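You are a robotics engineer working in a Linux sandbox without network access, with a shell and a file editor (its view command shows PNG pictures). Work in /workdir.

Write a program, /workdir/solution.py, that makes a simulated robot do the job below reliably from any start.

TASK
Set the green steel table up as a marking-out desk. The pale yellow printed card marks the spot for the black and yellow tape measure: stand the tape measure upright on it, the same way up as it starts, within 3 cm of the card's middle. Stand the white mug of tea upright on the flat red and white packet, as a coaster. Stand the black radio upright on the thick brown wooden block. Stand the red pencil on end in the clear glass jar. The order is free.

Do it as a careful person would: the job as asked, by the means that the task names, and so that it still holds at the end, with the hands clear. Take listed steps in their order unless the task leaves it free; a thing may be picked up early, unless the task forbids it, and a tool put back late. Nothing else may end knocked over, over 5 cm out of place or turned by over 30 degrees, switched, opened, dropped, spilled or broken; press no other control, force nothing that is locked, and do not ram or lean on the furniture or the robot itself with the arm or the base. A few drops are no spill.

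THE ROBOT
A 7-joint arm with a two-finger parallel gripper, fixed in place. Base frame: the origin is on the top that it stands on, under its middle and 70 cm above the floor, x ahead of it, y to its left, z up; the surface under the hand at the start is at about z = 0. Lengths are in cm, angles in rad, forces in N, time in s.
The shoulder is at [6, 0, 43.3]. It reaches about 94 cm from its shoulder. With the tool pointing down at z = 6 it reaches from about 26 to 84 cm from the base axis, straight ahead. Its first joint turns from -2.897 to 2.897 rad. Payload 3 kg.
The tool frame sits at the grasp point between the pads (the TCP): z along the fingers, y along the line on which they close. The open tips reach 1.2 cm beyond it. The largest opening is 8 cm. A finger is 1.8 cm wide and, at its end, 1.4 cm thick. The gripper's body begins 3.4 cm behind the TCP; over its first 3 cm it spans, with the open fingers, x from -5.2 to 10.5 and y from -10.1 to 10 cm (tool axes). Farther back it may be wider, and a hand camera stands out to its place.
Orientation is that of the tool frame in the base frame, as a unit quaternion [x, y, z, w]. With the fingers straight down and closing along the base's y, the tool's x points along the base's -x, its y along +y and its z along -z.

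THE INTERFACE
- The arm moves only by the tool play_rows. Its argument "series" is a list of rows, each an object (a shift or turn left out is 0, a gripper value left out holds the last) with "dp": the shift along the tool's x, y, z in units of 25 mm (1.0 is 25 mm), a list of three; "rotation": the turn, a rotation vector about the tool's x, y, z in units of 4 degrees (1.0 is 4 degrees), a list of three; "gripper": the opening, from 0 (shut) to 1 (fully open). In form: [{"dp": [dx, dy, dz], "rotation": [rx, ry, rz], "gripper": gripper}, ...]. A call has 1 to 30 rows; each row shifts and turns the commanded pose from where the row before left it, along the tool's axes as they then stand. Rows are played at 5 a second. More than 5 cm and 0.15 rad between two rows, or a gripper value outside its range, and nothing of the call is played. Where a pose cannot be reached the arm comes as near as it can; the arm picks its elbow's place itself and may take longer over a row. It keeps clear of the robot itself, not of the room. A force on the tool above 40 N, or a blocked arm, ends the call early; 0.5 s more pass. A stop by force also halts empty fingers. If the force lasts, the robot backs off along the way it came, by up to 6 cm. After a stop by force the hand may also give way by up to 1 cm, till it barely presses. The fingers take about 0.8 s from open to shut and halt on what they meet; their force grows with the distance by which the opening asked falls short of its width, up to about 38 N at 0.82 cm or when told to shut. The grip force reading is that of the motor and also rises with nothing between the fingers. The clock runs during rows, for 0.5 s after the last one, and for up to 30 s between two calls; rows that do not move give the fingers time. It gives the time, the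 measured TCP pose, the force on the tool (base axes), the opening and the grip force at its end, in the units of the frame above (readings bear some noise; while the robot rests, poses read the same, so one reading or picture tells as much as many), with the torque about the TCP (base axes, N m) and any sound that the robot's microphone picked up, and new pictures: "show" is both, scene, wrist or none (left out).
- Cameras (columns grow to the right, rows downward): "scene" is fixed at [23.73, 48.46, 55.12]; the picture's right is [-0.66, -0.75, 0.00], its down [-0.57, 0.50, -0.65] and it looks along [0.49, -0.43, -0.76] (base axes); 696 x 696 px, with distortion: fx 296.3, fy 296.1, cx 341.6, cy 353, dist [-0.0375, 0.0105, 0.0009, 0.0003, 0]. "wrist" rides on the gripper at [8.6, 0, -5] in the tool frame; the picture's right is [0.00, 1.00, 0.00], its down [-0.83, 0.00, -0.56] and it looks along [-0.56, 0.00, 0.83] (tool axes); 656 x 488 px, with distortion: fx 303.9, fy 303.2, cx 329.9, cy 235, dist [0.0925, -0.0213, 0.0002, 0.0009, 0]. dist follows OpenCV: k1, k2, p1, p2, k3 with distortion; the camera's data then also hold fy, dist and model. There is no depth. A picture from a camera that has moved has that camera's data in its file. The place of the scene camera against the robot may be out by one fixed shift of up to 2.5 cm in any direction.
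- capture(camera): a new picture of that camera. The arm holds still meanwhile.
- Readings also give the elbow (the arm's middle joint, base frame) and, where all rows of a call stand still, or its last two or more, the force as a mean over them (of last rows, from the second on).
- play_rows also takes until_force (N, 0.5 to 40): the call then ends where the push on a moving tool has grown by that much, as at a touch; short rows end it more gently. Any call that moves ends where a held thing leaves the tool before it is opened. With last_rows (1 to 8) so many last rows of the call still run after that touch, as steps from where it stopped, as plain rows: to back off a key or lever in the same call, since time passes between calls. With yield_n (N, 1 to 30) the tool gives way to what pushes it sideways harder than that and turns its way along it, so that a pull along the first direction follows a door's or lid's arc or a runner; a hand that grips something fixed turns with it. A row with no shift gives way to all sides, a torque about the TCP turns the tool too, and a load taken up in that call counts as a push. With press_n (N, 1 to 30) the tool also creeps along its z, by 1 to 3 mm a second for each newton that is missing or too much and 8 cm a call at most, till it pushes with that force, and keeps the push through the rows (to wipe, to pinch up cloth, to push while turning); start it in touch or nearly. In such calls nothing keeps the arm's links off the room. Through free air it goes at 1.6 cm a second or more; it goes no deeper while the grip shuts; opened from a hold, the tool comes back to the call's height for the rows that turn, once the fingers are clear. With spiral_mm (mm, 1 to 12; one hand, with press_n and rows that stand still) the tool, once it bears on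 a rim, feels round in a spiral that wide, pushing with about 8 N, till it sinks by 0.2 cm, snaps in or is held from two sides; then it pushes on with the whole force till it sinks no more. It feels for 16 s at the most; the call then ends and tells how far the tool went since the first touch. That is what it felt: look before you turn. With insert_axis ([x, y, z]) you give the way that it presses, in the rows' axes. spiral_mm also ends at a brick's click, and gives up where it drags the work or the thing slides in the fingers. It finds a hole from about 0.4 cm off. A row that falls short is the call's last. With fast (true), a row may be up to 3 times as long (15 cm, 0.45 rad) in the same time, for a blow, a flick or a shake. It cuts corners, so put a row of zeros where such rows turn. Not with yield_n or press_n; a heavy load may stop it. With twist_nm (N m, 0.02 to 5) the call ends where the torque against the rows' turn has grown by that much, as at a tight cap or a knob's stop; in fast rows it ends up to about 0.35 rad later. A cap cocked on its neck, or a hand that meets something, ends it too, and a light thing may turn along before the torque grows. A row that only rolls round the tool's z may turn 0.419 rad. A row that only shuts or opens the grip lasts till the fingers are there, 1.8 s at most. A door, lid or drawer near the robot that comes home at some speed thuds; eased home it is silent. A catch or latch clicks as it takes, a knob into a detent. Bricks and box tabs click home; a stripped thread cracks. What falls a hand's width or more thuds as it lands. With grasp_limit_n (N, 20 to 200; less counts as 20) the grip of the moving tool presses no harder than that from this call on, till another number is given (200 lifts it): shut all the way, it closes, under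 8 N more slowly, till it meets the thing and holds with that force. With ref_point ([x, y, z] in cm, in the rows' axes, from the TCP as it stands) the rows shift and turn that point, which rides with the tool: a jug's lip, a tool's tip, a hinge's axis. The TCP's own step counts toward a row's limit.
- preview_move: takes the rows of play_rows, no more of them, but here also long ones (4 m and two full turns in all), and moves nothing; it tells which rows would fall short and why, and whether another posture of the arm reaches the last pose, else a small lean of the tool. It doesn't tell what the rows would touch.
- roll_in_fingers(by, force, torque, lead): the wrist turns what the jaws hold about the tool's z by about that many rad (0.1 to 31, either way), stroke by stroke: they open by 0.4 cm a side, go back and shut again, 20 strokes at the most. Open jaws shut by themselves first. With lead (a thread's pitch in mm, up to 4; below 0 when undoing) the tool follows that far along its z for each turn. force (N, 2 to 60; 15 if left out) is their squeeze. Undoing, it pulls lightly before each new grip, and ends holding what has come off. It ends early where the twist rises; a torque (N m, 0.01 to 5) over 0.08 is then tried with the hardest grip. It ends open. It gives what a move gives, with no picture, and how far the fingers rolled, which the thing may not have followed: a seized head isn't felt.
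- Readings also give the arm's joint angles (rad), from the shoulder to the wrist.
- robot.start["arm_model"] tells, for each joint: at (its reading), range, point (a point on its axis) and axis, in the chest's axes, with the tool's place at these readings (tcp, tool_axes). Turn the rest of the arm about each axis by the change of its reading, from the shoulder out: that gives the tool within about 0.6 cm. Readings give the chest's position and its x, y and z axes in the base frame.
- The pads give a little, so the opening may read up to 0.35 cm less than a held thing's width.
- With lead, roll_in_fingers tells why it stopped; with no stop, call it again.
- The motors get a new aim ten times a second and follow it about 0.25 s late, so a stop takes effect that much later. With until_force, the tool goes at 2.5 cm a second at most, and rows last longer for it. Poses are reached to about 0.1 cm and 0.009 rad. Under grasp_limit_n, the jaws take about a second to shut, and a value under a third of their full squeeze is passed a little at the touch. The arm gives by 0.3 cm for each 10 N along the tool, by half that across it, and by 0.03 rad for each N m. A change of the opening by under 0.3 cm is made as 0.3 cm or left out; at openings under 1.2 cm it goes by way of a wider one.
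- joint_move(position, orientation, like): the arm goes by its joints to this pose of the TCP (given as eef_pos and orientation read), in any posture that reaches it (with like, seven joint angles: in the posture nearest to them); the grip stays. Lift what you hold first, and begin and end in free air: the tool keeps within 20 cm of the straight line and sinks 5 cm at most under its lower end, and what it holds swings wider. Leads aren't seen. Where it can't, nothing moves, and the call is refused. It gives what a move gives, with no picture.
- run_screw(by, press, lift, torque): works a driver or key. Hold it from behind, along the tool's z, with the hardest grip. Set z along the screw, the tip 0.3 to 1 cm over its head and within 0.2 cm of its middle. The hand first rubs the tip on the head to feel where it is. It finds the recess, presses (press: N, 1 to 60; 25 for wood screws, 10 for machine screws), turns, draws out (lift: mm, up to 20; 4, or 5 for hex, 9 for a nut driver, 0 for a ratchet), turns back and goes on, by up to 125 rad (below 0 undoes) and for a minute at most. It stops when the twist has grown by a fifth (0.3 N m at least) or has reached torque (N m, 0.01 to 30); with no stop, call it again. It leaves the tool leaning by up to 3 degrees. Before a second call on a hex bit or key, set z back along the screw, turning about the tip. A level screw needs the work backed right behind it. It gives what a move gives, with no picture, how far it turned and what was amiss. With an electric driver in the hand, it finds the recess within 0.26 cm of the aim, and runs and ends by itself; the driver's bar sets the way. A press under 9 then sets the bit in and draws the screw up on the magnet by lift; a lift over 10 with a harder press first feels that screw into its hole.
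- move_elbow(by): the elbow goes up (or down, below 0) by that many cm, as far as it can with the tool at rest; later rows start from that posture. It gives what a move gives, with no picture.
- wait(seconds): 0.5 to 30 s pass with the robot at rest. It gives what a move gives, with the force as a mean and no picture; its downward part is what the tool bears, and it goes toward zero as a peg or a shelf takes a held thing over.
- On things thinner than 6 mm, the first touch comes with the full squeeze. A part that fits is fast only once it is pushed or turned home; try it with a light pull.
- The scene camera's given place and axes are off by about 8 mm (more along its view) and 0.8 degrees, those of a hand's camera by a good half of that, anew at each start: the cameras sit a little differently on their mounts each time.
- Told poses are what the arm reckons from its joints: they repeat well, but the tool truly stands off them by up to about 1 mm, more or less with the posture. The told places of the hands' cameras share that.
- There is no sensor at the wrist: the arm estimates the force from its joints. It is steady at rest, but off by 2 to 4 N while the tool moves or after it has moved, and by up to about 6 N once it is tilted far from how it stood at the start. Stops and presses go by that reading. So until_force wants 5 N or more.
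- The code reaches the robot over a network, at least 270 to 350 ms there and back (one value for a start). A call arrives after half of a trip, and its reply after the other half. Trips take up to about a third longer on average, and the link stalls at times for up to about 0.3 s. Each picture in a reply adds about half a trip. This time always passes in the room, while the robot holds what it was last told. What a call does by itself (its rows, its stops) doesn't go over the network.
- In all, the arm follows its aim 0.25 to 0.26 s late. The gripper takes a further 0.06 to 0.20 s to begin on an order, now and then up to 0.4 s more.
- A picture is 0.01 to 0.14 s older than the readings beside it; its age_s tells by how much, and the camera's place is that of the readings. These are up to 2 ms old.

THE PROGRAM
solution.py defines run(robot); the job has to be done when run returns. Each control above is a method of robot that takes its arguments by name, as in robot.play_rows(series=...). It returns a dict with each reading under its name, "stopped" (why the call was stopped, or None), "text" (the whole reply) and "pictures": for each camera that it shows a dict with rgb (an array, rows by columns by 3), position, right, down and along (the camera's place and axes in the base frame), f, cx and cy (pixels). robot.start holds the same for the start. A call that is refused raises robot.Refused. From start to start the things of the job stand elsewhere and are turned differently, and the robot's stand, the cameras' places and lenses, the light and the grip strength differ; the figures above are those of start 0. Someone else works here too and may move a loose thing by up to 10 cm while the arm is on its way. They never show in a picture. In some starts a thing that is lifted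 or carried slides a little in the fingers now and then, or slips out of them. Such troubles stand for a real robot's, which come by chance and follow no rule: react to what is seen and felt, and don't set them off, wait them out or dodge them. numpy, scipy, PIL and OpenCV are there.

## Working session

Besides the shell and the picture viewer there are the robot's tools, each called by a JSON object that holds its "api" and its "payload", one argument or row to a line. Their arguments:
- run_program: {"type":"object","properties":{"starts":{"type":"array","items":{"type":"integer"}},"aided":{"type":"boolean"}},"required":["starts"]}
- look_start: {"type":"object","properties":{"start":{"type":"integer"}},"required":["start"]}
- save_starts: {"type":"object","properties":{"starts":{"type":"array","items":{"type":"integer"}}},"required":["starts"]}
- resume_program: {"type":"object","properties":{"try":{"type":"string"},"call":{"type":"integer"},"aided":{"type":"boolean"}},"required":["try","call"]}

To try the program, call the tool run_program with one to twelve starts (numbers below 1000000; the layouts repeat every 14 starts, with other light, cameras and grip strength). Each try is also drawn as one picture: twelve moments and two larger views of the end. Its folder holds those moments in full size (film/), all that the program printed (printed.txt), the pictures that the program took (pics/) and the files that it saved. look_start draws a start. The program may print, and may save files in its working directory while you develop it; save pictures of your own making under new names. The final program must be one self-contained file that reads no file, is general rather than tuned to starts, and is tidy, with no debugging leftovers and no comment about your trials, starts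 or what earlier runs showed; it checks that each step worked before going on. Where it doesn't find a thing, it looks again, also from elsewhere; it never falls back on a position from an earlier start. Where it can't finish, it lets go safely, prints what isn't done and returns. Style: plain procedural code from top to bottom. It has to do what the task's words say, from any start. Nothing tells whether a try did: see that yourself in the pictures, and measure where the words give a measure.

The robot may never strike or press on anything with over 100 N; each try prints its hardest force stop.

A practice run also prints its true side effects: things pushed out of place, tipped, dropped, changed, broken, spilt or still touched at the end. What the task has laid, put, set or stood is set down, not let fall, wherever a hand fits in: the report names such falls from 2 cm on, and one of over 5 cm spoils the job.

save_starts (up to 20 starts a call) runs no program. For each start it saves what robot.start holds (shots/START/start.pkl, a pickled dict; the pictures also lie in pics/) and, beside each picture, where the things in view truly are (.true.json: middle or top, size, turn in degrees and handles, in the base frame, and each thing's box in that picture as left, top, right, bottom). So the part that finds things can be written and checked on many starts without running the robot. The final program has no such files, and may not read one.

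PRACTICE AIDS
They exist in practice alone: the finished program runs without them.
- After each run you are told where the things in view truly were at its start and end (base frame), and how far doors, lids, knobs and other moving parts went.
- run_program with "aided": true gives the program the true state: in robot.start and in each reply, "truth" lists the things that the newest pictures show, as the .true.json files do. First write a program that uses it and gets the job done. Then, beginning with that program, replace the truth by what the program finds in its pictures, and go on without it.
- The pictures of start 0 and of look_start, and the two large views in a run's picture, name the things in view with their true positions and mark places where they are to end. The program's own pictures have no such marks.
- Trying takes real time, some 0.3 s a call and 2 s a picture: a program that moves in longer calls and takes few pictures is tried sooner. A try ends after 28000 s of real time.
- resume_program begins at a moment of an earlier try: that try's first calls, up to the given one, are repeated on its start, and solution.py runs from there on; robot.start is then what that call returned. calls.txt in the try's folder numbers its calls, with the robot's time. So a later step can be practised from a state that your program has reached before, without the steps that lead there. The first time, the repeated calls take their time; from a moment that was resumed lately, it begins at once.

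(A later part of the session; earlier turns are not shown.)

```bash
cd /workdir && wc -l src/*.py && cat src/00_head.py src/10_geometry.py src/20_camera.py
```

```text
    8 src/00_head.py
   47 src/10_geometry.py
  190 src/20_camera.py
  172 src/25_shapes.py
  134 src/27_track.py
  170 src/30_arm.py
  270 src/40_plan.py
  104 src/50_move.py
   93 src/60_look.py
  157 src/70_job.py
   70 src/aided_main.py
   48 src/dev_log.py
    6 src/x_main.py
 1469 total
"""Sets a table up as a marking-out desk: radio on block, mug on packet, tape measure on card, pencil in jar."""

from itertools import combinations, product

import cv2
import numpy as np
from scipy.optimize import least_squares
from scipy.spatial.transform import Rotation
# ---------------------------------------------------------------------------
# Poses are 4 x 4 matrices; lengths are in cm and angles in rad.
# ---------------------------------------------------------------------------

def shift(x=0.0, y=0.0, z=0.0):
    pose = np.eye(4)
    pose[:3, 3] = x, y, z
    return pose


def turn(x=0.0, y=0.0, z=0.0):
    pose = np.eye(4)
    pose[:3, :3] = Rotation.from_rotvec([x, y, z]).as_matrix()
    return pose


def apply(pose, points):
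    return np.asarray(points, float) @ np.swapaxes(pose[..., :3, :3], -1, -2) + pose[..., None, :3, 3]


def wrap(angle):
    return (angle + np.pi) % (2 * np.pi) - np.pi


def rotation_between(a, b):
    """The rotation vector from pose a to pose b, in a's axes."""
    return Rotation.from_matrix(np.swapaxes(a[..., :3, :3], -1, -2) @ b[..., :3, :3]).as_rotvec()


def near(a, b, distance, angle):
    return np.linalg.norm(a[:3, 3] - b[:3, 3]) < distance and np.linalg.norm(rotation_between(a, b)) < angle


def heading(pose, axis=0):
    return np.arctan2(pose[..., 1, axis], pose[..., 0, axis])


def lattice(xs, ys, zs):
    return np.stack(np.meshgrid(xs, ys, zs, indexing="ij"), -1).reshape(-1, 3).astype(float)


def ring(radius, z, count=24):
    angle = np.arange(count) * 2 * np.pi / count
    return np.stack([radius * np.cos(angle), radius * np.sin(angle), np.full(count, float(z))], 1)


DOWN = turn(y=np.pi)
# ---------------------------------------------------------------------------
# Pictures, and how the cameras truly sit on their mounts
# ---------------------------------------------------------------------------

MOUNT = {"wrist": np.zeros(6), "scene": np.zeros(6)}
TABLE = {"wrist": np.array([4.8, 0.07, 0.3, 1.0]), "scene": np.array([4.8, 0.07, 0.3, 1.0])}

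# The map of the table: its first corner, its number of cells and their size.
CORNER, CELLS, CELL = np.array([-20.0, -105.0]), (540, 840), 0.25


def camera_pose(view, mount=None):
    mount = MOUNT[view["camera"]] if mount is None else mount
    return view["pose"] @ shift(*mount[:3]) @ turn(*mount[3:])


def projection(view):
    return view["lens"] @ np.linalg.inv(camera_pose(view))[:3]


def project(matrix, points):
    """Pixels and depths of points."""
    seen = points @ matrix[:, :3].T + matrix[:, 3]
    return seen[..., :2] / np.maximum(seen[..., 2:], 1.0), seen[..., 2]


def paint(image, matrix, points, value, margin=0):
    """Fills the outline of the convex body round the points."""
    pixels, depth = project(matrix, points)
    if (depth > 1).sum() > 2:
        outline = cv2.convexHull(np.round(pixels[depth > 1] * 8).astype(np.int32))
        cv2.fillConvexPoly(image, outline, value, shift=3)
        if margin:
            cv2.polylines(image, [outline], True, value, 2 * margin, shift=3)


def robot_bodies(reply, camera):
    """Convex bodies that cover the parts of the robot that the camera may see."""
    tool, gap = tool_pose(reply), reply["finger_gap"]
    finger = [lattice((-0.95, 0.95), (gap / 2, gap / 2 + 1.5), (1.2, -1.5)),
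              np.vstack([lattice((-1, 1), (gap / 2, gap / 2 + 1.9), (-1.0,)),
                         lattice((-1.2, 1.2), (gap / 2, gap / 2 + 3.6), (-3.6,))])]
    bodies = [apply(tool, part * (1, side, 1)) for part in finger for side in (1, -1)]
    if camera == "scene":
        joints = np.array([reply["joint angles"]], float)
        middles, radii = arm_balls(joints)
        middles, radii = [*middles[0], ARM["shoulder"], (6, 0, 10)], [*radii, 11, 10]
        ball = np.vstack([ring(np.cos(angle), np.sin(angle), 10) for angle in np.linspace(-1.3, 1.3, 5)])
        balls = [middle + 1.2 * size * ball for middle, size in zip(middles, radii)]
        bodies += [np.vstack(pair) for pair in zip(balls, balls[1:])] + [apply(tool, PALM * (1.15, 1.15, 1))]
    return bodies


def read_view(camera, reply):
    """A picture without distortion, in log colours (lightness, redness, yellowness) relative to the table's."""
    picture = reply["pictures"][camera]
    lens = np.array([[picture["f"], 0, picture["cx"]], [0, picture.get("fy", picture["f"]), picture["cy"]], [0, 0, 1]])
    pose = shift(*picture["position"])
    pose[:3, :3] = Rotation.from_matrix(np.array([picture["right"], picture["down"], picture["along"]]).T).as_matrix()
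    rgb = np.asarray(picture["rgb"], np.float32)
    maps = cv2.initUndistortRectifyMap(lens, np.array(picture.get("dist", np.zeros(5)), float), None, lens,
                                       rgb.shape[1::-1], cv2.CV_32FC1)
    level = np.log(cv2.remap(cv2.GaussianBlur(rgb, (0, 0), 0.6), *maps, cv2.INTER_LINEAR) + 8)
    colour = level @ np.float32([[1 / 3, 1, 0.5], [1 / 3, -1, 0.5], [1 / 3, 0, -1]])
    free = cv2.erode(cv2.remap(np.ones(rgb.shape[:2], np.uint8), *maps, cv2.INTER_NEAREST), np.ones((3, 3)))
    view = dict(camera=camera, lens=lens, pose=pose, tool=tool_pose(reply), free=free)
    for body in robot_bodies(reply, camera):
        paint(free, projection(view), body, 0, 4)
    view["table"] = np.zeros_like(free)
    paint(view["table"], projection(view), table_points(), 1)
    samples = colour[::4, ::4][(free & view["table"])[::4, ::4] > 0]
    view["colour"] = colour - table_colour(camera, samples, pose[2, 3]).astype(np.float32)
    return view


def table_colour(camera, samples, height):
    """The table's colour in a picture: its hue is a mean over all pictures, its lightness follows the exposure."""
    known = TABLE[camera]
    colour, hue_spread = known[:3], 0.05 if known[3] > 1 else 0.09
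    for _ in range(8):
        weight = np.exp(-0.5 * (((samples - colour) / (0.2, hue_spread, hue_spread)) ** 2).sum(1))
        colour = (weight @ samples + 10 * known[:3]) / (weight.sum() + 10)
    area = weight.sum() * (height / 80) ** 2
    TABLE[camera] = np.append(np.average([known[:3], colour], 0, (known[3], area)), known[3] + area)
    return np.append(colour[0], TABLE[camera][1:3])


def table_points():
    """Points all over the table top, as far as it is known."""
    outline = TABLE["outline"]
    edge = np.vstack([np.linspace(a, b, 12) for a, b in zip(outline, np.roll(outline, 1, 0))])
    middle = outline.mean(0)
    return np.pad(np.vstack([middle + share * (edge - middle) for share in (1, 0.7, 0.4)]), ((0, 0), (0, 1)))


def table_cells(margin):
    """The table top on the map at half its resolution, widened by the margin."""
    cells = np.zeros((CELLS[0] // 2, CELLS[1] // 2), np.uint8)
    corners = ((TABLE["outline"] - CORNER)[:, ::-1] / (2 * CELL)).astype(np.int32)
    cv2.fillConvexPoly(cells, corners, 1)
    cv2.polylines(cells, [corners], True, int(margin > 0), int(abs(margin) / CELL))
    return cells


def outline_table(views):
    """Widens the table's outline to the paint that the views show."""
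    paint_seen = sum(from_above(view, bare_table(view).astype(np.float32), step=4) * (sharpness(view, 4) > 1)
                     for view in views)
    seen = sum(from_above(view, view["free"].astype(np.float32), step=4) * (sharpness(view, 4) > 1) for view in views)
    painted = cv2.morphologyEx((paint_seen > 0.5 * seen + 0.2).astype(np.uint8), cv2.MORPH_OPEN, np.ones((5, 5)))
    count, parts, stats, _ = cv2.connectedComponentsWithStats(painted)
    if count > 1:
        cells = np.argwhere(parts == 1 + stats[1:, cv2.CC_STAT_AREA].argmax())
        TABLE["outline"] = cv2.convexHull(cell_places(4 * cells).astype(np.float32))[:, 0].astype(float)


def cell_places(cells):
    return CORNER + CELL * np.asarray(cells, float)


def from_above(view, image, height=0.0, step=1):
    """The image as it falls on the level plane at the given height, in the map's cells (rows x, columns y)."""
    cell = CELL * step
    plane = np.array([[0, cell, CORNER[0]], [cell, 0, CORNER[1]], [0, 0, height], [0, 0, 1]])
    matrix, size = projection(view) @ plane, (CELLS[1] // step, CELLS[0] // step)
    flat = cv2.warpPerspective(image, matrix, size, flags=cv2.INTER_LINEAR | cv2.WARP_INVERSE_MAP)
    flat[matrix[2, 0] * np.arange(size[0]) + matrix[2, 1] * np.arange(size[1])[:, None] + matrix[2, 2] < 2] = 0
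    return flat


def sharpness(view, step=1):
    """For each cell of the map, about how many pixels the view spends on a centimetre there."""
    eye = camera_pose(view)[:3, 3]
    x, y = (CORNER[k] + CELL * step * np.arange(CELLS[k] // step, dtype=np.float32) - eye[k] for k in (0, 1))
    return (view["lens"][0, 0] * eye[2] / (x[:, None] ** 2 + y ** 2 + eye[2] ** 2)).astype(np.float32)


def bare_table(view):
    """Where the picture shows the table's paint."""
    alike = ((view["colour"] / np.float32([0.16, 0.07, 0.055])) ** 2).sum(2) < 7
    return cv2.medianBlur((alike & (view["free"] > 0)).astype(np.uint8), 5)


def blotches(view):
    """The fine pattern of the table's paint from above, and where it is seen."""
    seen = from_above(view, cv2.erode(bare_table(view), np.ones((5, 5))).astype(np.float32)) > 0.99
    seen = (seen & (sharpness(view) > 1.7)).astype(np.float32)
    flat = from_above(view, view["colour"] @ np.float32([0.5, 1, 0])) * seen
    fine, coarse = (cv2.GaussianBlur(flat, (0, 0), size) / (cv2.GaussianBlur(seen, (0, 0), size) + 1e-3)
                    for size in (1, 6))
    return (fine - coarse) * seen, seen


def match_blotches(first, second, search, half=14):
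    """Pairs of places at which two views show the same patch of the table."""
    both = cv2.blur(first[1] * second[1], (2 * half + 1, 2 * half + 1), borderType=cv2.BORDER_CONSTANT)
    wide, pairs = half + search, []
    for i, j in np.argwhere(both[wide:-wide:half, wide:-wide:half] > 0.97) * half + wide:
        fit = cv2.matchTemplate(second[0][i - wide:i + wide + 1, j - wide:j + wide + 1],
                                first[0][i - half:i + half + 1, j - half:j + half + 1], cv2.TM_CCOEFF_NORMED)
        a, b = np.unravel_index(fit.argmax(), fit.shape)
        if fit[a, b] > 0.72 and 0 < a < 2 * search and 0 < b < 2 * search:
            finer = [(low - high) / (2 * (low + high - 2 * top) - 1e-9)
                     for low, top, high in (fit[a - 1:a + 2, b], fit[a, b - 1:b + 2])]
            pairs.append([(i, j), (i + a - search + finer[0], j + b - search + finer[1])])
    return cell_places(np.reshape(pairs, (-1, 2, 2)))


def calibrate(views):
    """Corrects the cameras' mounts so that all views agree on the blotches of the table's paint."""
    for search in (18, 8):
        flats, poses, links = [blotches(view) for view in views], [camera_pose(view) for view in views], []
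        for i, j in combinations(range(len(views)), 2):
            if "wrist" in (views[i]["camera"], views[j]["camera"]):
                places = np.pad(match_blotches(flats[i], flats[j], search), ((0, 0), (0, 0), (0, 1)))
                links.append([(k, apply(np.linalg.inv(poses[k]), places[:, side])) for side, k in enumerate((i, j))])

        def mismatch(mounts):
            mount = {"wrist": mounts[:6], "scene": mounts[6:]}
            eyes = [camera_pose(view, mount[view["camera"]]) for view in views]
            errors = [mounts * np.repeat([0.1, 5, 0.03, 2], 3)]
            for link in links:
                rays = [(eyes[k][:3, 3], directions @ eyes[k][:3, :3].T) for k, directions in link]
                first, second = (eye[:2] - ray[:, :2] * eye[2] / ray[:, 2:] for eye, ray in rays)
                errors.append((first - second).ravel())
            return np.concatenate(errors)

        best = least_squares(mismatch, np.concatenate([MOUNT["wrist"], MOUNT["scene"]]), loss="cauchy",
                             f_scale=search / 60, x_scale=np.repeat([1, 0.02, 1, 0.02], 3)).x
        MOUNT["wrist"], MOUNT["scene"] = best[:6], best[6:]
```

```bash
cd /workdir && cat src/25_shapes.py src/27_track.py
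```

```text
# ---------------------------------------------------------------------------
# Finding things
# ---------------------------------------------------------------------------

def box(x, y, low, high, bevel=0.0):
    """The corners of a box with these half sizes and heights, its edges rounded by the bevel."""
    cuts = bevel * np.array([*(1 - np.eye(3)), *(0.3 + 0.7 * np.eye(3))]) if bevel else np.zeros((1, 3))
    corners = [lattice((-1, 1), (-1, 1), (-1, 1)) * (np.array([x, y, (high - low) / 2]) - cut) for cut in cuts]
    return np.vstack(corners) + (0, 0, (high + low) / 2)


DOME = [(-3.4, 0), (3.4, 0)] + [(3.4 * np.cos(a), 3.2 + 3.4 * np.sin(a)) for a in np.linspace(0, np.pi, 11)]
MUG_HANDLE = np.array([(4.9, 0, 8.1), (6, 0, 8), (6.9, 0, 7), (7.1, 0, 5.7), (6.8, 0, 4.4), (5.9, 0, 3.1), (4.9, 0, 2.6)])

# The convex body by which each thing is known, in its own frame, and the smaller parts that stand out from it.
BODY = {
    "radio": box(12.8, 4.2, 0.9, 15.55, 1.6),
    "block": box(14, 7, 0, 6),
    "packet": box(5.5, 5.5, 0, 2.5),
    "mug": np.vstack([ring(3.65, 0), ring(4.05, 9.55)]),
    "tape": np.array([(x, y, z) for x, z in DOME for y in (-1.6, 1.6)]),
    "card": box(6.35, 3.8, 0, 0.1),
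    "pencil": box(5.5, 0.65, 0, 0.8, 0.25),
    "jar": ring(3.17, 0.3),
}
PARTS = {"radio": box(9.6, 0.7, 15, 19.1), "mug": box(1.9, 0.8, 2, 8.6) + (5.7, 0, 0)}
PLATE = lattice(np.linspace(-20.5, 16, 6), np.linspace(-15, 22.5, 6), (0, 10.3))


def likeness(view, name):
    """How well each pixel's colour suits the thing, from -1 to 1."""
    if name not in view:
        light, red, yellow = np.moveaxis(view["colour"], 2, 0)
        is_grey = np.minimum((-0.13 - yellow) / 0.05, (0.1 - red) / 0.04)
        is_black = np.minimum((-0.158 - yellow - 0.19 * light) / 0.075, (0.12 - red) / 0.04)
        is_tea = np.minimum((red - 0.06) / 0.04, (-0.5 - light) / 0.2)
        is_yellow = np.minimum((yellow - 0.15) / 0.07, (0.25 - red) / 0.05)
        rules = {
            "radio": np.minimum(is_black, (0.38 - light) / 0.12),
            "block": np.minimum.reduce([(red - 0.105) / 0.04, (0.33 - red) / 0.05, (0.16 - yellow) / 0.05]),
            "packet": np.maximum(is_grey, (red - 0.24) / 0.1),
            "mug": np.maximum(is_grey, is_tea),
            "tape": np.maximum(np.minimum(is_black, -light / 0.12), is_yellow),
            "card": np.minimum.reduce([(light - 0.3) / 0.12, (yellow + 0.15) / 0.03, (0.09 - red) / 0.04]),
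            "pencil": (red - 0.32) / 0.12,
            "jar": np.minimum.reduce([(-0.13 - yellow) / 0.05, (0.5 - np.abs(light)) / 0.1, (0.017 - red) / 0.03]),
        }
        for key, rule in rules.items():
            view[key] = cv2.morphologyEx(np.clip(rule, -1, 1).astype(np.float32), cv2.MORPH_CLOSE, np.ones((3, 3)))
    return view[name]


def pixel_values(image, pixels):
    pixels = np.clip(pixels, -9, 9999).astype(np.float32)
    return cv2.remap(image, pixels.reshape(len(pixels), -1, 2), None, cv2.INTER_LINEAR).reshape(pixels.shape[:-1])


def unhidden(view, name, things, bottom):
    """The pixels in which neither the robot nor another thing may hide a thing that stands at that height."""
    free, matrix = view["free"].copy(), projection(view)
    paint(free, matrix, PLATE, 0, 2)
    for other, pose in things.items():
        body = apply(pose, BODY[other])
        if other not in (name, "jar") and body[:, 2].max() > bottom + 0.3:
            paint(free, matrix, body, 0, 2)
            if other in PARTS:
                paint(free, matrix, apply(pose, PARTS[other]), 0, 1)
    return free.astype(np.float32)


def outline(matrix, body, count=64):
    """Points along the outline of a convex body as a camera sees it, and the outward ways in the picture."""
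    pixels, depth = project(matrix, body)
    body, pixels = body[depth > 1.5], pixels[depth > 1.5]
    if len(body) < 4:
        return np.zeros((0, 3)), np.zeros((0, 2))
    first = cv2.convexHull(pixels.astype(np.float32), returnPoints=False)[:, 0]
    second = np.roll(first, -1)
    ends = np.append(0, np.cumsum(np.linalg.norm(body[second] - body[first], axis=1)))
    side, share = np.divmod(np.interp((np.arange(count) + 0.5) / count * ends[-1], ends, np.arange(len(ends))), 1)
    first, second = first[side.astype(int)], second[side.astype(int)]
    way = pixels[second] - pixels[first]
    way = way[:, ::-1] * (1, -1) / np.maximum(np.linalg.norm(way, axis=1, keepdims=True), 1e-6)
    return body[first] + share[:, None] * (body[second] - body[first]), way


def find_edges(view, free, name, pose, reach):
    """Seeks the thing's edge across its outline: the points in sight, their ways, and the edge's offset and strength."""
    matrix = projection(view)
    points, ways = outline(matrix, apply(pose, BODY[name]))
    pixels, depth = project(matrix, points)
    if len(points):
        across = pixels[:, None] + np.arange(-4, 5, 2)[:, None] * ways[:, None]
        shown = pixel_values(free, across).min(1) > 0.9
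        points, ways, pixels, depth = points[shown], ways[shown], pixels[shown], depth[shown]
    if not len(points):
        return points, ways, depth, depth, depth
    size = depth / view["lens"][0, 0]
    step = np.clip(reach / size / 8, 0.6, 4)
    across = pixels[:, None] + (np.arange(-11, 12) * step[:, None])[..., None] * ways[:, None]
    kernel = np.float32([[1, 1, 1, 0, -1, -1, -1]]) / 3
    drop = cv2.filter2D(pixel_values(likeness(view, name), across), -1, kernel)
    drop = (drop * cv2.erode(pixel_values(free, across), np.ones((1, 7))))[:, 3:-3]
    best = np.argmax(drop * (1 - 0.4 * (np.arange(-8, 9) / 8) ** 2), 1)
    peak = np.maximum(drop - 0.6 * drop[np.arange(len(best)), best][:, None], 0)
    peak = peak * (np.abs(np.arange(17) - best[:, None]) < 3) + 1e-6
    offset = peak @ np.arange(-8, 9) / peak.sum(1) * step * size
    return points, ways, size, offset, drop[np.arange(len(best)), best]


def fit(name, pose, views, things):
    """Slides and turns the thing on its level to fit the views: its pose, how well it agrees, how much is in sight."""
    frees = [unhidden(view, name, things, pose[2, 3]) for view in views]
    for reach in (2.0, 1.2, 0.7, 0.5):
        normal, pull = 4 * np.eye(3), np.zeros(3)
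        nudges = np.array([pose @ nudge @ np.linalg.inv(pose) for nudge in (shift(x=0.01), shift(y=0.01), turn(z=0.0015))])
        for view, free in zip(views, frees):
            points, ways, size, offset, strength = find_edges(view, free, name, pose, reach)
            slide = project(projection(view), apply(nudges, points))[0] - project(projection(view), points)[0]
            slope = (slide * ways).sum(2) * size / 0.01
            weight = np.clip(strength - 0.4, 0, 1) / (1 + (2.5 * offset / reach) ** 2) / (0.01 + size ** 2)
            normal += slope * weight @ slope.T
            pull += slope * weight @ offset
        x, y, spin = np.clip(np.linalg.solve(normal, pull), -reach, reach)
        pose = pose @ shift(x, y) @ turn(z=0.0 if name in ("mug", "jar") else 0.15 * spin)
    return (pose, *agreement(name, pose, views, frees))


def agreement(name, pose, views, frees):
    """How well the views bear a pose out, from 0 to 1, and how many whole outlines they show together."""
    middle, score, total, sight = apply(pose, BODY[name]).mean(0), 0.0, 1e-9, 0.0
    for view, free in zip(views, frees):
        points, _, size, offset, strength = find_edges(view, free, name, pose, 0.6)
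        if len(points):
            inner = project(projection(view), middle + np.array([0.4, 0.75])[:, None, None] * (points - middle))[0]
            shown = pixel_values(free, inner) + 1e-3
            filled = np.average(np.clip(pixel_values(likeness(view, name), inner) + 0.6, 0, 1), weights=shown)
            edged = np.clip((strength - 0.2) / 0.5, 0, 1) * (np.abs(offset) < 0.25 + 1.5 * size)
            weight = 1 / (0.1 + size)
            score, total, sight = score + filled * weight @ edged, total + weight.sum(), sight + len(points) / 64
    return score / total, sight


def candidates(name, views, things, bottom, within=None, count=4):
    """The places on the table where the colours seen from above best match the thing's footprint."""
    heights = np.linspace(*np.percentile(BODY[name][:, 2], (0, 100)), 11)[[1, 5, 8]] + bottom
    filled, seen = 0.0, 1e-3
    for view in views:
        free = unhidden(view, name, things, bottom)
        shown = np.array([from_above(view, free, z, 2) for z in heights])
        layers = [from_above(view, np.where(free > 0, likeness(view, name), 1), z, 2) for z in heights]
        weight = shown.mean(0) ** 3 * np.minimum(sharpness(view, 2), 6)
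        filled, seen = filled + weight * np.where(shown > 0.5, layers, 1).min(0), seen + weight
    filled = (filled / (seen + 0.3)).astype(np.float32)
    middle, scores = 36, []
    yaws = np.arange(1 if name in ("mug", "jar") else 18) * np.pi / 18
    for yaw in yaws:
        corners = apply(turn(z=yaw), BODY[name])[:, 1::-1] / (2 * CELL) + middle
        inside = np.zeros((2 * middle + 1,) * 2, np.float32)
        cv2.fillConvexPoly(inside, cv2.convexHull(np.round(corners * 8).astype(np.int32)), 1, shift=3)
        around = cv2.dilate(inside, np.ones((9, 9))) - cv2.dilate(inside, np.ones((3, 3)))
        inside = cv2.erode(inside, np.ones((1, 1) if name == "pencil" else (3, 3)))
        scores.append(cv2.filter2D(filled, -1, inside / inside.sum() - 0.7 * around / around.sum()))
    best, poses = np.max(scores, 0) * table_cells(3), []
    if within:
        places = cell_places(2 * np.moveaxis(np.indices(best.shape), 0, 2))
        best *= np.linalg.norm(places - things[name][:2, 3], axis=2) < within
    while len(poses) < count and best.max() > 0.3:
        i, j = np.unravel_index(best.argmax(), best.shape)
        poses.append(shift(*cell_places((2 * i, 2 * j)), bottom) @ turn(z=yaws[np.argmax([s[i, j] for s in scores])]))
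        cv2.circle(best, (int(j), int(i)), 8, 0, -1)
    return poses
# ---------------------------------------------------------------------------
# Keeping track of things
# ---------------------------------------------------------------------------

THINGS = {}
SURE = set()
FACING = {}
TIMBER = 2.8


def evidence(view, free, image, points):
    """An image's values at points of the room, and zero where they are out of sight."""
    pixels, depth = project(projection(view), points)
    return pixel_values(image, pixels) * pixel_values(free, pixels) * (depth > 2)


def settle(name, pose, views):
    """Notes a thing's place, the mug turned to where its handle is seen and the pencil with its bare tip at +x."""
    if name in ("mug", "pencil"):
        count = 120 if name == "mug" else 2
        turned = np.array([pose @ turn(z=2 * np.pi * k / count) for k in range(count)])
        score = 0.6 * FACING.get(name, np.zeros(count))
        for view in views:
            free = unhidden(view, name, THINGS, pose[2, 3])
            if name == "pencil":
                tips = apply(turned, lattice((5.75, 5.95), (-0.15, 0.15), (0.4,)))
                score += evidence(view, free, view["colour"] @ np.float32([1, 2, 0]) - 0.15, tips).sum(1)
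            else:
                paint(free, projection(view), apply(pose, BODY["mug"]), 0, 1)
                handle = apply(turned, np.vstack([MUG_HANDLE + (0, side, 0) for side in (-0.45, 0.45)]))
                beyond = apply(turned, (MUG_HANDLE - (4, 0, 5.4)) * 1.6 + (4, 0, 5.4))
                seen = (evidence(view, free, likeness(view, name), handle).sum(1)
                        - evidence(view, free, np.maximum(likeness(view, name), 0), beyond).sum(1))
                score += sum(np.roll(seen, k) * (3 - abs(k)) for k in range(-2, 3))
        pose, FACING[name] = turned[np.argmax(score)], np.roll(score, -np.argmax(score))
    THINGS[name] = pose
    SURE.add(name)


def level_under(name, pose):
    """The height of what lies under the thing's middle."""
    spot = np.array([pose[0, 3], pose[1, 3], 1.0])
    return max([TOP[other] for other in ("block", "packet") if name in TARGET and other in THINGS
                and solid_distance(spot, SOLIDS[other], THINGS[other]) < 0], default=0.0)


def standing_pencil(views):
    """The pencil's pose if the views show it standing in the jar, else None."""
    feet, heads = (apply(THINGS["jar"], lattice(*[np.arange(-size, size + 0.1, 0.6)] * 2, (z,)))
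                   for size, z in ((2.4, 0.4), (4.2, 11.2)))
    feet, heads = np.repeat(feet, len(heads), 0), np.tile(heads, (len(feet), 1))
    points = feet[:, None] + np.linspace(0.1, 0.95, 9)[:, None] * (heads - feet)[:, None]
    frees = [unhidden(view, "pencil", THINGS, 0.0) for view in views]
    score = sum(evidence(view, free, likeness(view, "pencil"), points).mean(1) for view, free in zip(views, frees))
    best = np.argmax(score)
    shown = sum(evidence(view, free, free, points[best:best + 1]).mean() for view, free in zip(views, frees))
    if score[best] < max(0.45 * shown, 0.6):
        return None
    way = (heads[best] - feet[best]) / np.linalg.norm(heads[best] - feet[best])
    axis = np.cross((1, 0, 0), way)
    return shift(*feet[best] + 5.5 * way) @ turn(*axis / np.linalg.norm(axis) * np.arccos(way[0])) @ shift(z=-0.4)


def is_standing(name):
    return name == "pencil" and abs(THINGS[name][2, 0]) > 0.7


def locate(name, views, within=None):
    """Seeks the thing all over the table, or within that distance of its last place; true if it is found."""
    SURE.discard(name)
    pose = standing_pencil(views) if name == "pencil" and "jar" in THINGS else None
    if pose is not None:
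        THINGS[name] = pose
        SURE.add(name)
        return True
    for level in (0.0, TOP["packet"], TOP["block"]) if name in TARGET else (0.0,):
        fits = [fit(name, pose, views, THINGS) for pose in candidates(name, views, THINGS, level, within)
                if level_under(name, pose) == level]
        pose, agreed, sight = max(fits, key=lambda found: found[1] * min(found[2], 0.8), default=(None, 0, 0))
        if agreed > 0.62 and sight > 0.55:
            FACING.pop(name, None)
            settle(name, pose, views)
            return True
    return False


def track(name, views, closely=True):
    """Checks the thing against new views and seeks it nearby if it has gone; true if they show where it is."""
    if name not in THINGS or is_standing(name):
        return closely and locate(name, views)
    pose, agreed, sight = fit(name, THINGS[name], views, THINGS)
    if sight < (0.25 if closely else 0.5):
        return False
    if agreed < 0.52:
        return locate(name, views, 18.0)
    if closely or not near(pose, THINGS[name], 0.8, 0.3):
        settle(name, pose, views)
    SURE.add(name)
    return True


def unchanged(before, but=None):
    return all(name in before and near(before[name], pose, 1.2, 0.25) for name, pose in THINGS.items() if name != but)


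def in_place(name):
    """Whether the thing, where it was last seen, stands well on its target."""
    if name not in THINGS or TARGET[name] not in THINGS:
        return False
    local = np.linalg.inv(THINGS[TARGET[name]]) @ THINGS[name]
    if name == "pencil":
        return is_standing(name) and np.linalg.norm(local[:2, 3]) < 3.2
    if abs(local[2, 3] - TOP[TARGET[name]]) > 0.5:
        return False
    if name == "radio":
        return (np.abs(apply(local, lattice((-11, 11), (-3.3, 3.3), (0,)))[:, :2]) < (14, 7)).all()
    return np.linalg.norm(local[:2, 3]) < 2.2


def map_clutter(views):
    """Notes how far each cell of the map is from the loose timber that lies on the table."""
    pale, seen = 0.0, 1e-3
    for view in views:
        free = unhidden(view, None, THINGS, -1.0)
        weight = from_above(view, free, TIMBER - 0.5, 2) * sharpness(view, 2) ** 2
        pale = pale + weight * from_above(view, (view["colour"][..., 0] > 0.24).astype(np.float32), TIMBER - 0.5, 2)
        seen = seen + weight
    timber = cv2.morphologyEx(((pale > 0.5 * seen) & (table_cells(-3) > 0)).astype(np.uint8), cv2.MORPH_OPEN, np.ones((7, 7)))
    TABLE["clutter"] = 2 * CELL * cv2.distanceTransform(1 - timber, cv2.DIST_L2, 5)


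def clutter_distance(points):
    cells = np.clip(np.round((points[..., :2] - CORNER) / (2 * CELL)), 0, np.array(TABLE["clutter"].shape) - 1).astype(int)
    return np.hypot(TABLE["clutter"][cells[..., 0], cells[..., 1]], np.maximum(points[..., 2] - TIMBER, 0))
```

```bash
cd /workdir && cat src/50_move.py src/60_look.py src/70_job.py src/dev_log.py
```

```text
# ---------------------------------------------------------------------------
# Moving
# ---------------------------------------------------------------------------

NOW = {}


def tool_pose(reply):
    pose = shift(*reply["eef_pos"])
    pose[:3, :3] = Rotation.from_quat(reply["orientation"]).as_matrix()
    return pose


def take_note(reply, aim):
    """Keeps a reply and the pose from which the next rows start; true if the tool is where it was sent."""
    tool = tool_pose(reply)
    arrived = not reply["stopped"] and near(tool, aim, 1.0, 0.08)
    NOW.update(reply=reply, tool=tool, aim=aim if arrived else tool)
    return arrived


def rows_through(poses, start):
    rows = []
    for before, pose in zip([start, *poses], poses):
        rows.append({"dp": ((pose[:3, 3] - before[:3, 3]) @ before[:3, :3] / 2.5).tolist(),
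                     "rotation": (np.degrees(rotation_between(before, pose)) / 4).tolist()})
    return rows


def play(robot, poses, gap=None, **options):
    """Moves the tool through the poses; true if it came to the last one without a stop."""
    rows = rows_through(poses, NOW["aim"])
    if gap is not None:
        rows[0]["gripper"] = float(np.clip(gap / 8, 0, 1))
    try:
        reply = robot.play_rows(series=rows, **options)
    except robot.Refused:
        return False
    return take_note(reply, poses[-1])


def eased(path, speed):
    """Pieces of a path, given as a function of its share, each beginning and ending at rest."""
    poses = path(np.linspace(0, 1, 9))
    length = np.linalg.norm(np.diff(poses[:, :3, 3], axis=0), axis=1).max() * 8
    angle = np.linalg.norm(rotation_between(poses[:-1], poses[1:]), axis=1).max() * 8
    rows = 1.6 * max(length, 33 * angle) / (0.2 * speed)
    count = int(rows // 27) + 1
    steps = np.arange(1, int(rows / count) + 3) / (int(rows / count) + 2)
    return [path((piece + (1 - np.cos(np.pi * steps)) / 2) / count) for piece in range(count)]


def straight(corners, speed):
    return [piece for a, b in zip(corners, corners[1:]) if not np.allclose(a, b, atol=0.003)
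            for piece in eased(lambda shares: line(a, b, shares), speed)]


def travel(robot, pieces, gap=None, **options):
    """Plays the pieces of a way in few calls; true if the tool came to its end."""
    calls = []
    for piece in pieces:
        if not calls or len(calls[-1]) + len(piece) > 30:
            calls.append([])
        calls[-1] += list(piece)
    return all(play(robot, poses, gap, **options) for poses in calls)


def go(robot, corners, speed=22.0, gap=None, **options):
    return travel(robot, straight([NOW["aim"], *corners], speed), gap, **options)


def in_reach(robot, poses):
    """Asks the robot whether it can pass through the poses from where it is."""
    try:
        return "short" not in robot.preview_move(series=rows_through(poses, NOW["aim"]))["text"]
    except robot.Refused:
        return False


def jump(robot, pose, joints):
    """Goes by the joints to a pose high over the table, in a posture like the given one."""
    try:
        reply = robot.joint_move(position=pose[:3, 3].tolist(), like=[float(angle) for angle in joints],
                                 orientation=Rotation.from_matrix(pose[:3, :3]).as_quat().tolist())
    except robot.Refused:
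        return False
    return take_note(reply, pose)


def rise(robot):
    """Takes the empty hand up to its station."""
    return NOW["tool"][2, 3] > STATION_HEIGHT - 3 or go(robot, way_out(NOW["aim"])[1:])


def feel_down(robot, depth, force):
    """Lowers the tool gently by at most depth; true if it met something."""
    count = min(30, int(np.ceil(depth / 0.15)))
    play(robot, line(NOW["aim"], raised(NOW["aim"], -depth), np.arange(1, count + 1) / count), until_force=force)
    return bool(NOW["reply"]["stopped"])


def set_gap(robot, gap):
    play(robot, [NOW["aim"]] * 3, gap)
    return NOW["reply"]["finger_gap"]
# ---------------------------------------------------------------------------
# Looking round
# ---------------------------------------------------------------------------

def take_views(robot, show="both"):
    play(robot, [NOW["aim"]], show=show)
    views = {camera: read_view(camera, NOW["reply"]) for camera in NOW["reply"].get("pictures") or ()}
    NOW["view"] = views.get("wrist", NOW.get("view"))
    return list(views.values())


def look(robot, focus, show="both", held=None):
    """Takes pictures and follows all things in them, the one in focus closely; gives the views."""
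    views = take_views(robot, show)
    for name in [name for name in THINGS if name not in (focus, held)]:
        track(name, views, closely=False)
    if focus:
        track(focus, views)
    return views


def sight_from(tool, name, things):
    """The share of the thing's outline that the hand camera would show with the tool at this pose."""
    last = NOW["view"]
    view = dict(last, pose=tool @ np.linalg.inv(last["tool"]) @ last["pose"])
    points, _ = outline(projection(view), apply(things[name], BODY[name]))
    free = unhidden(view, name, things, things[name][2, 3])
    return evidence(view, free, free, points[None]).sum() / 64 if len(points) else 0.0


def lookouts(name, place, count):
    """Poses high over the table from which the hand camera would see the thing at that place, from different sides."""
    poses = np.array([shift(*place[:2, 3]) @ turn(z=azimuth(place) + yaw) @ shift(-back) @ DOWN @ turn(y=0.2)
                      for yaw, back in product(degrees(-120, 120, 30), (3, 20))])
    poses = station(poses)
    joints, reached = inverse(poses)
    eyes = apply(poses, [(8.6, 0, -5)])[:, 0]
    cost = (strain(joints) + np.linalg.norm(eyes - place[:3, 3], axis=1) / 15
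            + 0.2 * np.abs(joints - NOW["reply"]["joint angles"]).max(1)
            - 5 * np.array([sight_from(pose, name, {**THINGS, name: place}) for pose in poses]))
    chosen = []
    for i in np.argsort(cost):
        if reached[i] and len(chosen) < count and all(np.linalg.norm(eyes[i] - eyes[k]) > 16 for k in chosen):
            chosen.append(i)
    return [(poses[i], joints[i]) for i in chosen]


def on_table(point, margin):
    return cv2.pointPolygonTest(TABLE["outline"].astype(np.float32), [float(value) for value in point[:2]], True) > margin


def find(robot, name):
    """Makes sure where a thing is: looks at its last place from several sides, then all over the table."""
    last = THINGS.get(name, shift(55))
    spots = [shift(*spot) for spot in lattice(np.arange(5, 100, 27), np.arange(-81, 82, 27), (0,))
             if on_table(spot, -8) and 22 < radius(shift(*spot)) < 98]
    spots.sort(key=lambda spot: np.linalg.norm(spot[:2, 3] - last[:2, 3]))
    views = []
    for place, count in [(last, 3)] * (name in THINGS) + [(spot, 1) for spot in spots]:
        for pose, joints in lookouts(name, place, count) if name not in SURE else ():
            if name not in SURE and rise(robot) and jump(robot, pose, joints):
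                views = views[-3:] + look(robot, name, "wrist" if views else "both")
                if name not in SURE:
                    locate(name, views)
    return name in SURE


def survey(robot):
    """Sweeps the hand camera over the table, corrects the cameras' mounts, and finds the things and the clutter."""
    TABLE["outline"] = NOW["tool"][:2, 3] + ring(18, 0, 8)[:, :2]
    views = []
    for camera in ("wrist", "scene"):
        views.append(read_view(camera, robot.start))
        outline_table(views)
    NOW["view"] = views[0]
    go(robot, [raised(NOW["aim"], max(0.0, STATION_HEIGHT - NOW["aim"][2, 3]))], gap=8.0)
    bearings = [shift(*ARM["shoulder"][:2]) @ turn(z=angle) for angle in degrees(-72, 96, 24)]
    for count in range(len(bearings)):
        ahead = [k for k, bearing in enumerate(bearings) if any(on_table(point, -6) for point in apply(bearing, lattice((45, 60, 75), (0,), (0,))))]
        if not ahead:
            break
        side = 1 if count % 2 else -1
        pose = bearings.pop(ahead[0]) @ shift(42, 0, 48) @ turn(z=0.5 * side) @ DOWN @ turn(y=0.17 + 0.13 * side)
        if jump(robot, pose, inverse(pose[None])[0][0]):
            views += take_views(robot, "both" if count == 0 or len(ahead) == 1 else "wrist")
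            outline_table(views)
    calibrate(views)
    outline_table(views)
    for name in BODY:
        locate(name, views)
    for name in BODY:
        find(robot, name)
    map_clutter(views)
# ---------------------------------------------------------------------------
# The jobs
# ---------------------------------------------------------------------------

HELD_GAP = {"mug": (0.25, 1.9), "tape": (2.6, 3.7), "pencil": (0.6, 1.6), "radio": (0.6, 1.6)}
MOST_TRIES = 6
BALKED = []


def whole_way(plan):
    """Poses from over the thing to its goal, few enough for one preview."""
    up, over = carry_ends(plan["name"], plan["start"], plan["grasp"], plan["goal"], plan["lift"])
    return [*way_out(plan["start"])[-2::-1], up, *swing(up, over, plan["yaw"], np.arange(1, 13) / 12), plan["place"]]


def choose_plan(robot, plans):
    """Takes the hand to the station of the best plan that the robot can follow, and gives that plan."""
    for _ in range(6):
        plans = [plan for plan in plans if not any(near(plan["start"], pose, 0.5, 0.05) for pose in BALKED)]
        if not plans or not rise(robot):
            break
        if jump(robot, way_out(plans[0]["start"])[-1], plans[0]["posture"]):
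            for plan in [plan for plan in plans if plan["grasp"] is plans[0]["grasp"]][:3]:
                if in_reach(robot, whole_way(plan)):
                    return plan
        BALKED.append(plans[0]["start"])
    return None


def pick_up(robot, plan):
    """Comes down on the thing, watching whether it stays where it was, and grips it; true if it is in the fingers."""
    name, before = plan["name"], dict(THINGS)
    arrived = go(robot, way_out(plan["start"])[3:1:-1], gap=OPENING[name])
    for corner in (1, 0, None):
        if not arrived:
            BALKED.append(plan["start"])
            return False
        look(robot, name, "both" if corner == 1 else "wrist")
        if name not in SURE or not unchanged(before):
            return False
        if corner is not None:
            pose = way_out(THINGS[name] @ plan["grasp"])[corner]
            arrived = go(robot, [raised(pose, 0.8 if name == "pencil" else 0.0)], 8, until_force=12)
    if name == "pencil" and feel_down(robot, 1.5, 6):
        go(robot, [raised(NOW["tool"], 0.15)])
    NOW["unladen"] = NOW["reply"]["contact_force"][2]
    gap = set_gap(robot, 0.0)
    if gap < HELD_GAP[name][1] and (gap > HELD_GAP[name][0] or name == "radio"):
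        return True
    set_gap(robot, OPENING[name])
    SURE.discard(name)
    return False


def still_held(robot, plan):
    """Whether the thing is still in the hand; shut fingers may bear the radio, which weight or sight then shows."""
    name = plan["name"]
    pose = NOW["tool"] @ np.linalg.inv(plan["grasp"])
    held = NOW["reply"]["finger_gap"] > HELD_GAP[name][0] or name == "radio" and (
        NOW["unladen"] - NOW["reply"]["contact_force"][2] > 6 or fit(name, pose, take_views(robot, "wrist"), {})[1] > 0.5)
    if held:
        THINGS[name] = pose
    return held


def carry(robot, plan, trusting):
    """Takes the held thing to its goal, checking the target on the way; true once it rests there."""
    name, target, grasp, before = plan["name"], plan["target"], plan["grasp"], dict(THINGS)
    up, over = carry_ends(name, NOW["aim"], grasp, plan["goal"], plan["lift"])
    if not (go(robot, [up], 5) and still_held(robot, plan)):
        return False
    shares = np.linspace(0, 1, 13)
    in_sight = [share for share, pose in zip(shares, swing(up, over, plan["yaw"], shares)) if target and
                sight_from(pose, target, {**THINGS, name: pose @ np.linalg.inv(grasp)}) > 0.5]
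    stops = sorted({0.0, 1.0, *in_sight[-1:]})
    for begin, end in zip(stops, stops[1:]):
        pieces = eased(lambda shares: swing(up, over, plan["yaw"], begin + shares * (end - begin)), 12 if plan["lift"] else 4)
        if not (travel(robot, pieces) and still_held(robot, plan)):
            return False
        look(robot, target, held=name)
        if not unchanged(before, name) or target and target not in SURE and not trusting:
            return False
    if not plan["lift"]:
        return True
    offset = shift(*(THINGS[target] - before[target])[:3, 3]) if target else np.eye(4)
    place = offset @ plan["place"]
    if not go(robot, [offset @ over, raised(place, 2.5)], 8, until_force=8):
        return False
    if not (feel_down(robot, 3.8, 7) and still_held(robot, plan)):
        SURE.discard(target)
        return False
    if name == "radio" and NOW["aim"][2, 3] > place[2, 3]:
        feel_down(robot, NOW["aim"][2, 3] - place[2, 3] + 0.1, 10)
    look(robot, target, held=name)
    return not target or near(before[target], THINGS[target], 1.5, 0.25) and (target in SURE or trusting)


def let_go(robot, plan):
    """Opens the fingers round a thing that rests on something."""
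    name = plan["name"]
    if name == "radio":
        set_gap(robot, 1.9)
        go(robot, [raised(NOW["aim"], np.clip(plan["place"][2, 3] - NOW["aim"][2, 3], 0, 0.8))], 5)
    set_gap(robot, OPENING[name])
    go(robot, way_out(NOW["aim"])[1:2], 6, until_force=12)


def do_job(robot, name, tries):
    """One try at a job: it ends with an empty hand, and with a look at where the thing now is."""
    target = TARGET[name]
    if not (find(robot, target) and find(robot, name)) or in_place(name):
        return
    plan = choose_plan(robot, plan_job(name, THINGS)) or choose_plan(robot, plan_detour(name, THINGS))
    if plan is None or not pick_up(robot, plan):
        return
    origin, rests = THINGS[name], carry(robot, plan, tries > 2)
    for again in range(4):
        if rests or not still_held(robot, plan):
            break
        here = [dict(plan, start=NOW["aim"], joints=np.array(NOW["reply"]["joint angles"]), cost=0.0)]
        plans = plan_carry(here, THINGS, target) if again < 2 and plan["target"] in SURE else []
        plans = plans or plan_carry(here, THINGS, None, [(origin, 0.0), *free_spots(name, {**THINGS, name: origin}, (0.0,))],
                                    not plan["lift"])
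        if plans:
            plan = plans[0]
            rests = carry(robot, plan, tries > 2)
    if rests or still_held(robot, plan):
        while not rests and NOW["aim"][2, 3] > 1.5:
            rests = feel_down(robot, 4.5, 7)
        let_go(robot, plan)
        THINGS[name] = plan["goal"]
    elif is_standing(name) or THINGS[name][2, 3] > 0.5:
        THINGS[name] = shift(*THINGS[name][:2, 3]) @ turn(z=heading(origin))
    FACING.pop(name, None)
    SURE.clear()
    find(robot, name)


def run(robot):
    load_arm(robot.start)
    take_note(robot.start, tool_pose(robot.start))
    survey(robot)
    tries = dict.fromkeys(TARGET, 0)
    while True:
        todo = tuple(name for name in TARGET if name in THINGS and TARGET[name] in THINGS and tries[name] < MOST_TRIES)
        if all(in_place(name) for name in todo):
            todo = tuple(name for name in todo if find(robot, TARGET[name]) and find(robot, name))
        todo = tuple(name for name in todo if not in_place(name))
        if not todo:
            break
        name = min(plan_order(todo, THINGS, {})[1], key=lambda name: tries[name] // 3)
        tries[name] += 1
        do_job(robot, name, tries[name])
    rise(robot)
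    for name, target in TARGET.items():
        if not (name in SURE and in_place(name)):
            print(f"Not done: the {name} is not seen standing in its place at the {target}.")
import pickle as _pk, time as _time, builtins as _b, traceback as _tb
_out=open('dev.txt','w')
def dprint(*a):
    _b.print(*a,file=_out,flush=True)
class _Log:
    def __init__(s, robot):
        s.r=robot; s.Refused=robot.Refused; s.start=robot.start; s.log=[('start',{},dict(robot.start))]; s.n=0
    def __getattr__(s,name):
        def call(**kw):
            s.n+=1
            try: r=getattr(s.r,name)(**kw)
            except s.Refused as e:
                dprint('   #%d'%s.n,name,'REFUSED',str(e)[:200]); raise
            c=dict(r)
            if c.get('pictures'): c['pictures']={k:dict({a:b for a,b in p.items() if a!='rgb'},png=cv2.imencode('.png',p['rgb'])[1]) for k,p in c['pictures'].items()}
            c['things']=dict(THINGS); c['n']=s.n
            s.log.append((name,kw,c))
            if 'eef_pos' in r:
                extra=[l for l in r['text'].split('\n') if l.split(':')[0] not in('t','eef_pos','orientation','contact_force','torque','finger_gap','grip_force','joint angles','elbow','chest position','chest axes','mean force',"joints allow a turn about the tool's z of")]
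                dprint('   #%d'%s.n,name[:5],len(kw.get('series',[])),kw.get('show',''),'t%.0f'%r['t'],r['eef_pos'],'F',r['contact_force'],'gap',r['finger_gap'],'q',np.round(r['joint angles'],1).tolist(),*( [r['stopped'].split('; the comm')[0]] if r['stopped'] else []),*[e[:160] for e in extra if not r['stopped'] or r['stopped'] not in e])
            elif name=='preview_move' and 'every row' not in r['text']: dprint('   #%d'%s.n,name,r['text'][:300])
            return r
        return call
def _p(P): return '(%.1f %.1f %.1f y%.0f)'%(*P[:3,3],np.degrees(heading(P)))
def _trace(fname,fmt):
    f=globals()[fname]
    def g(*a,**k):
        r=f(*a,**k); t=fmt(r,*a,**k)
        if t: dprint(t)
        return r
    globals()[fname]=g
_last={}
def _fit(r,name,*a): _last[name]=r
_trace('fit',_fit)
_trace('track',lambda r,name,views,closely=True: ('  track %s %s q%.2f s%.2f %s'%(name,r,*_last[name][1:],_p(THINGS[name]))) if name in THINGS and name in _last and (closely or name not in SURE and _last[name][2]>=.5) else None)
_trace('locate',lambda r,name,*a: '  LOCATE %s %s %s'%(name,r,_p(THINGS[name]) if r else ''))
_trace('choose_plan',lambda p,*a: 'PLAN '+('NONE of %d'%len(a[1]) if p is None else '%s->%s c%.1f g%s ax%s lift%.0f place%s'%(p['name'],p['target'],p['cost'],p['grasp'][:3,3].round(1),p['grasp'][:3,2].round(2),p['lift'],_p(p['place']))))
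_trace('pick_up',lambda r,robot,p: 'PICK %s %s'%(p['name'],r))
_trace('carry',lambda r,robot,p,t: 'CARRY %s->%s %s dz %.2f'%(p['name'],p['target'],r,NOW['tool'][2,3]-p['place'][2,3]))
_trace('still_held',lambda r,robot,p: None if r else 'LOST '+p['name'])
_trace('calibrate',lambda r,v: 'MOUNT %d %s'%(len(v),(np.r_[MOUNT['wrist'],MOUNT['scene']]*np.repeat([1,57.3,1,57.3],3)).round(2).tolist()))
_trace('do_job',lambda r,robot,name,tries: 'JOB %s try %d in_place %s cpu %.0f'%(name,tries,in_place(name),_time.process_time()))
_run=run
def run(robot):
    L=_Log(robot)
    try: _run(L)
    except Exception: dprint(_tb.format_exc()); raise
    finally: _pk.dump(L.log,open('log.pkl','wb')); _pk.dump((MOUNT,TABLE,THINGS),open('state.pkl','wb'))
```

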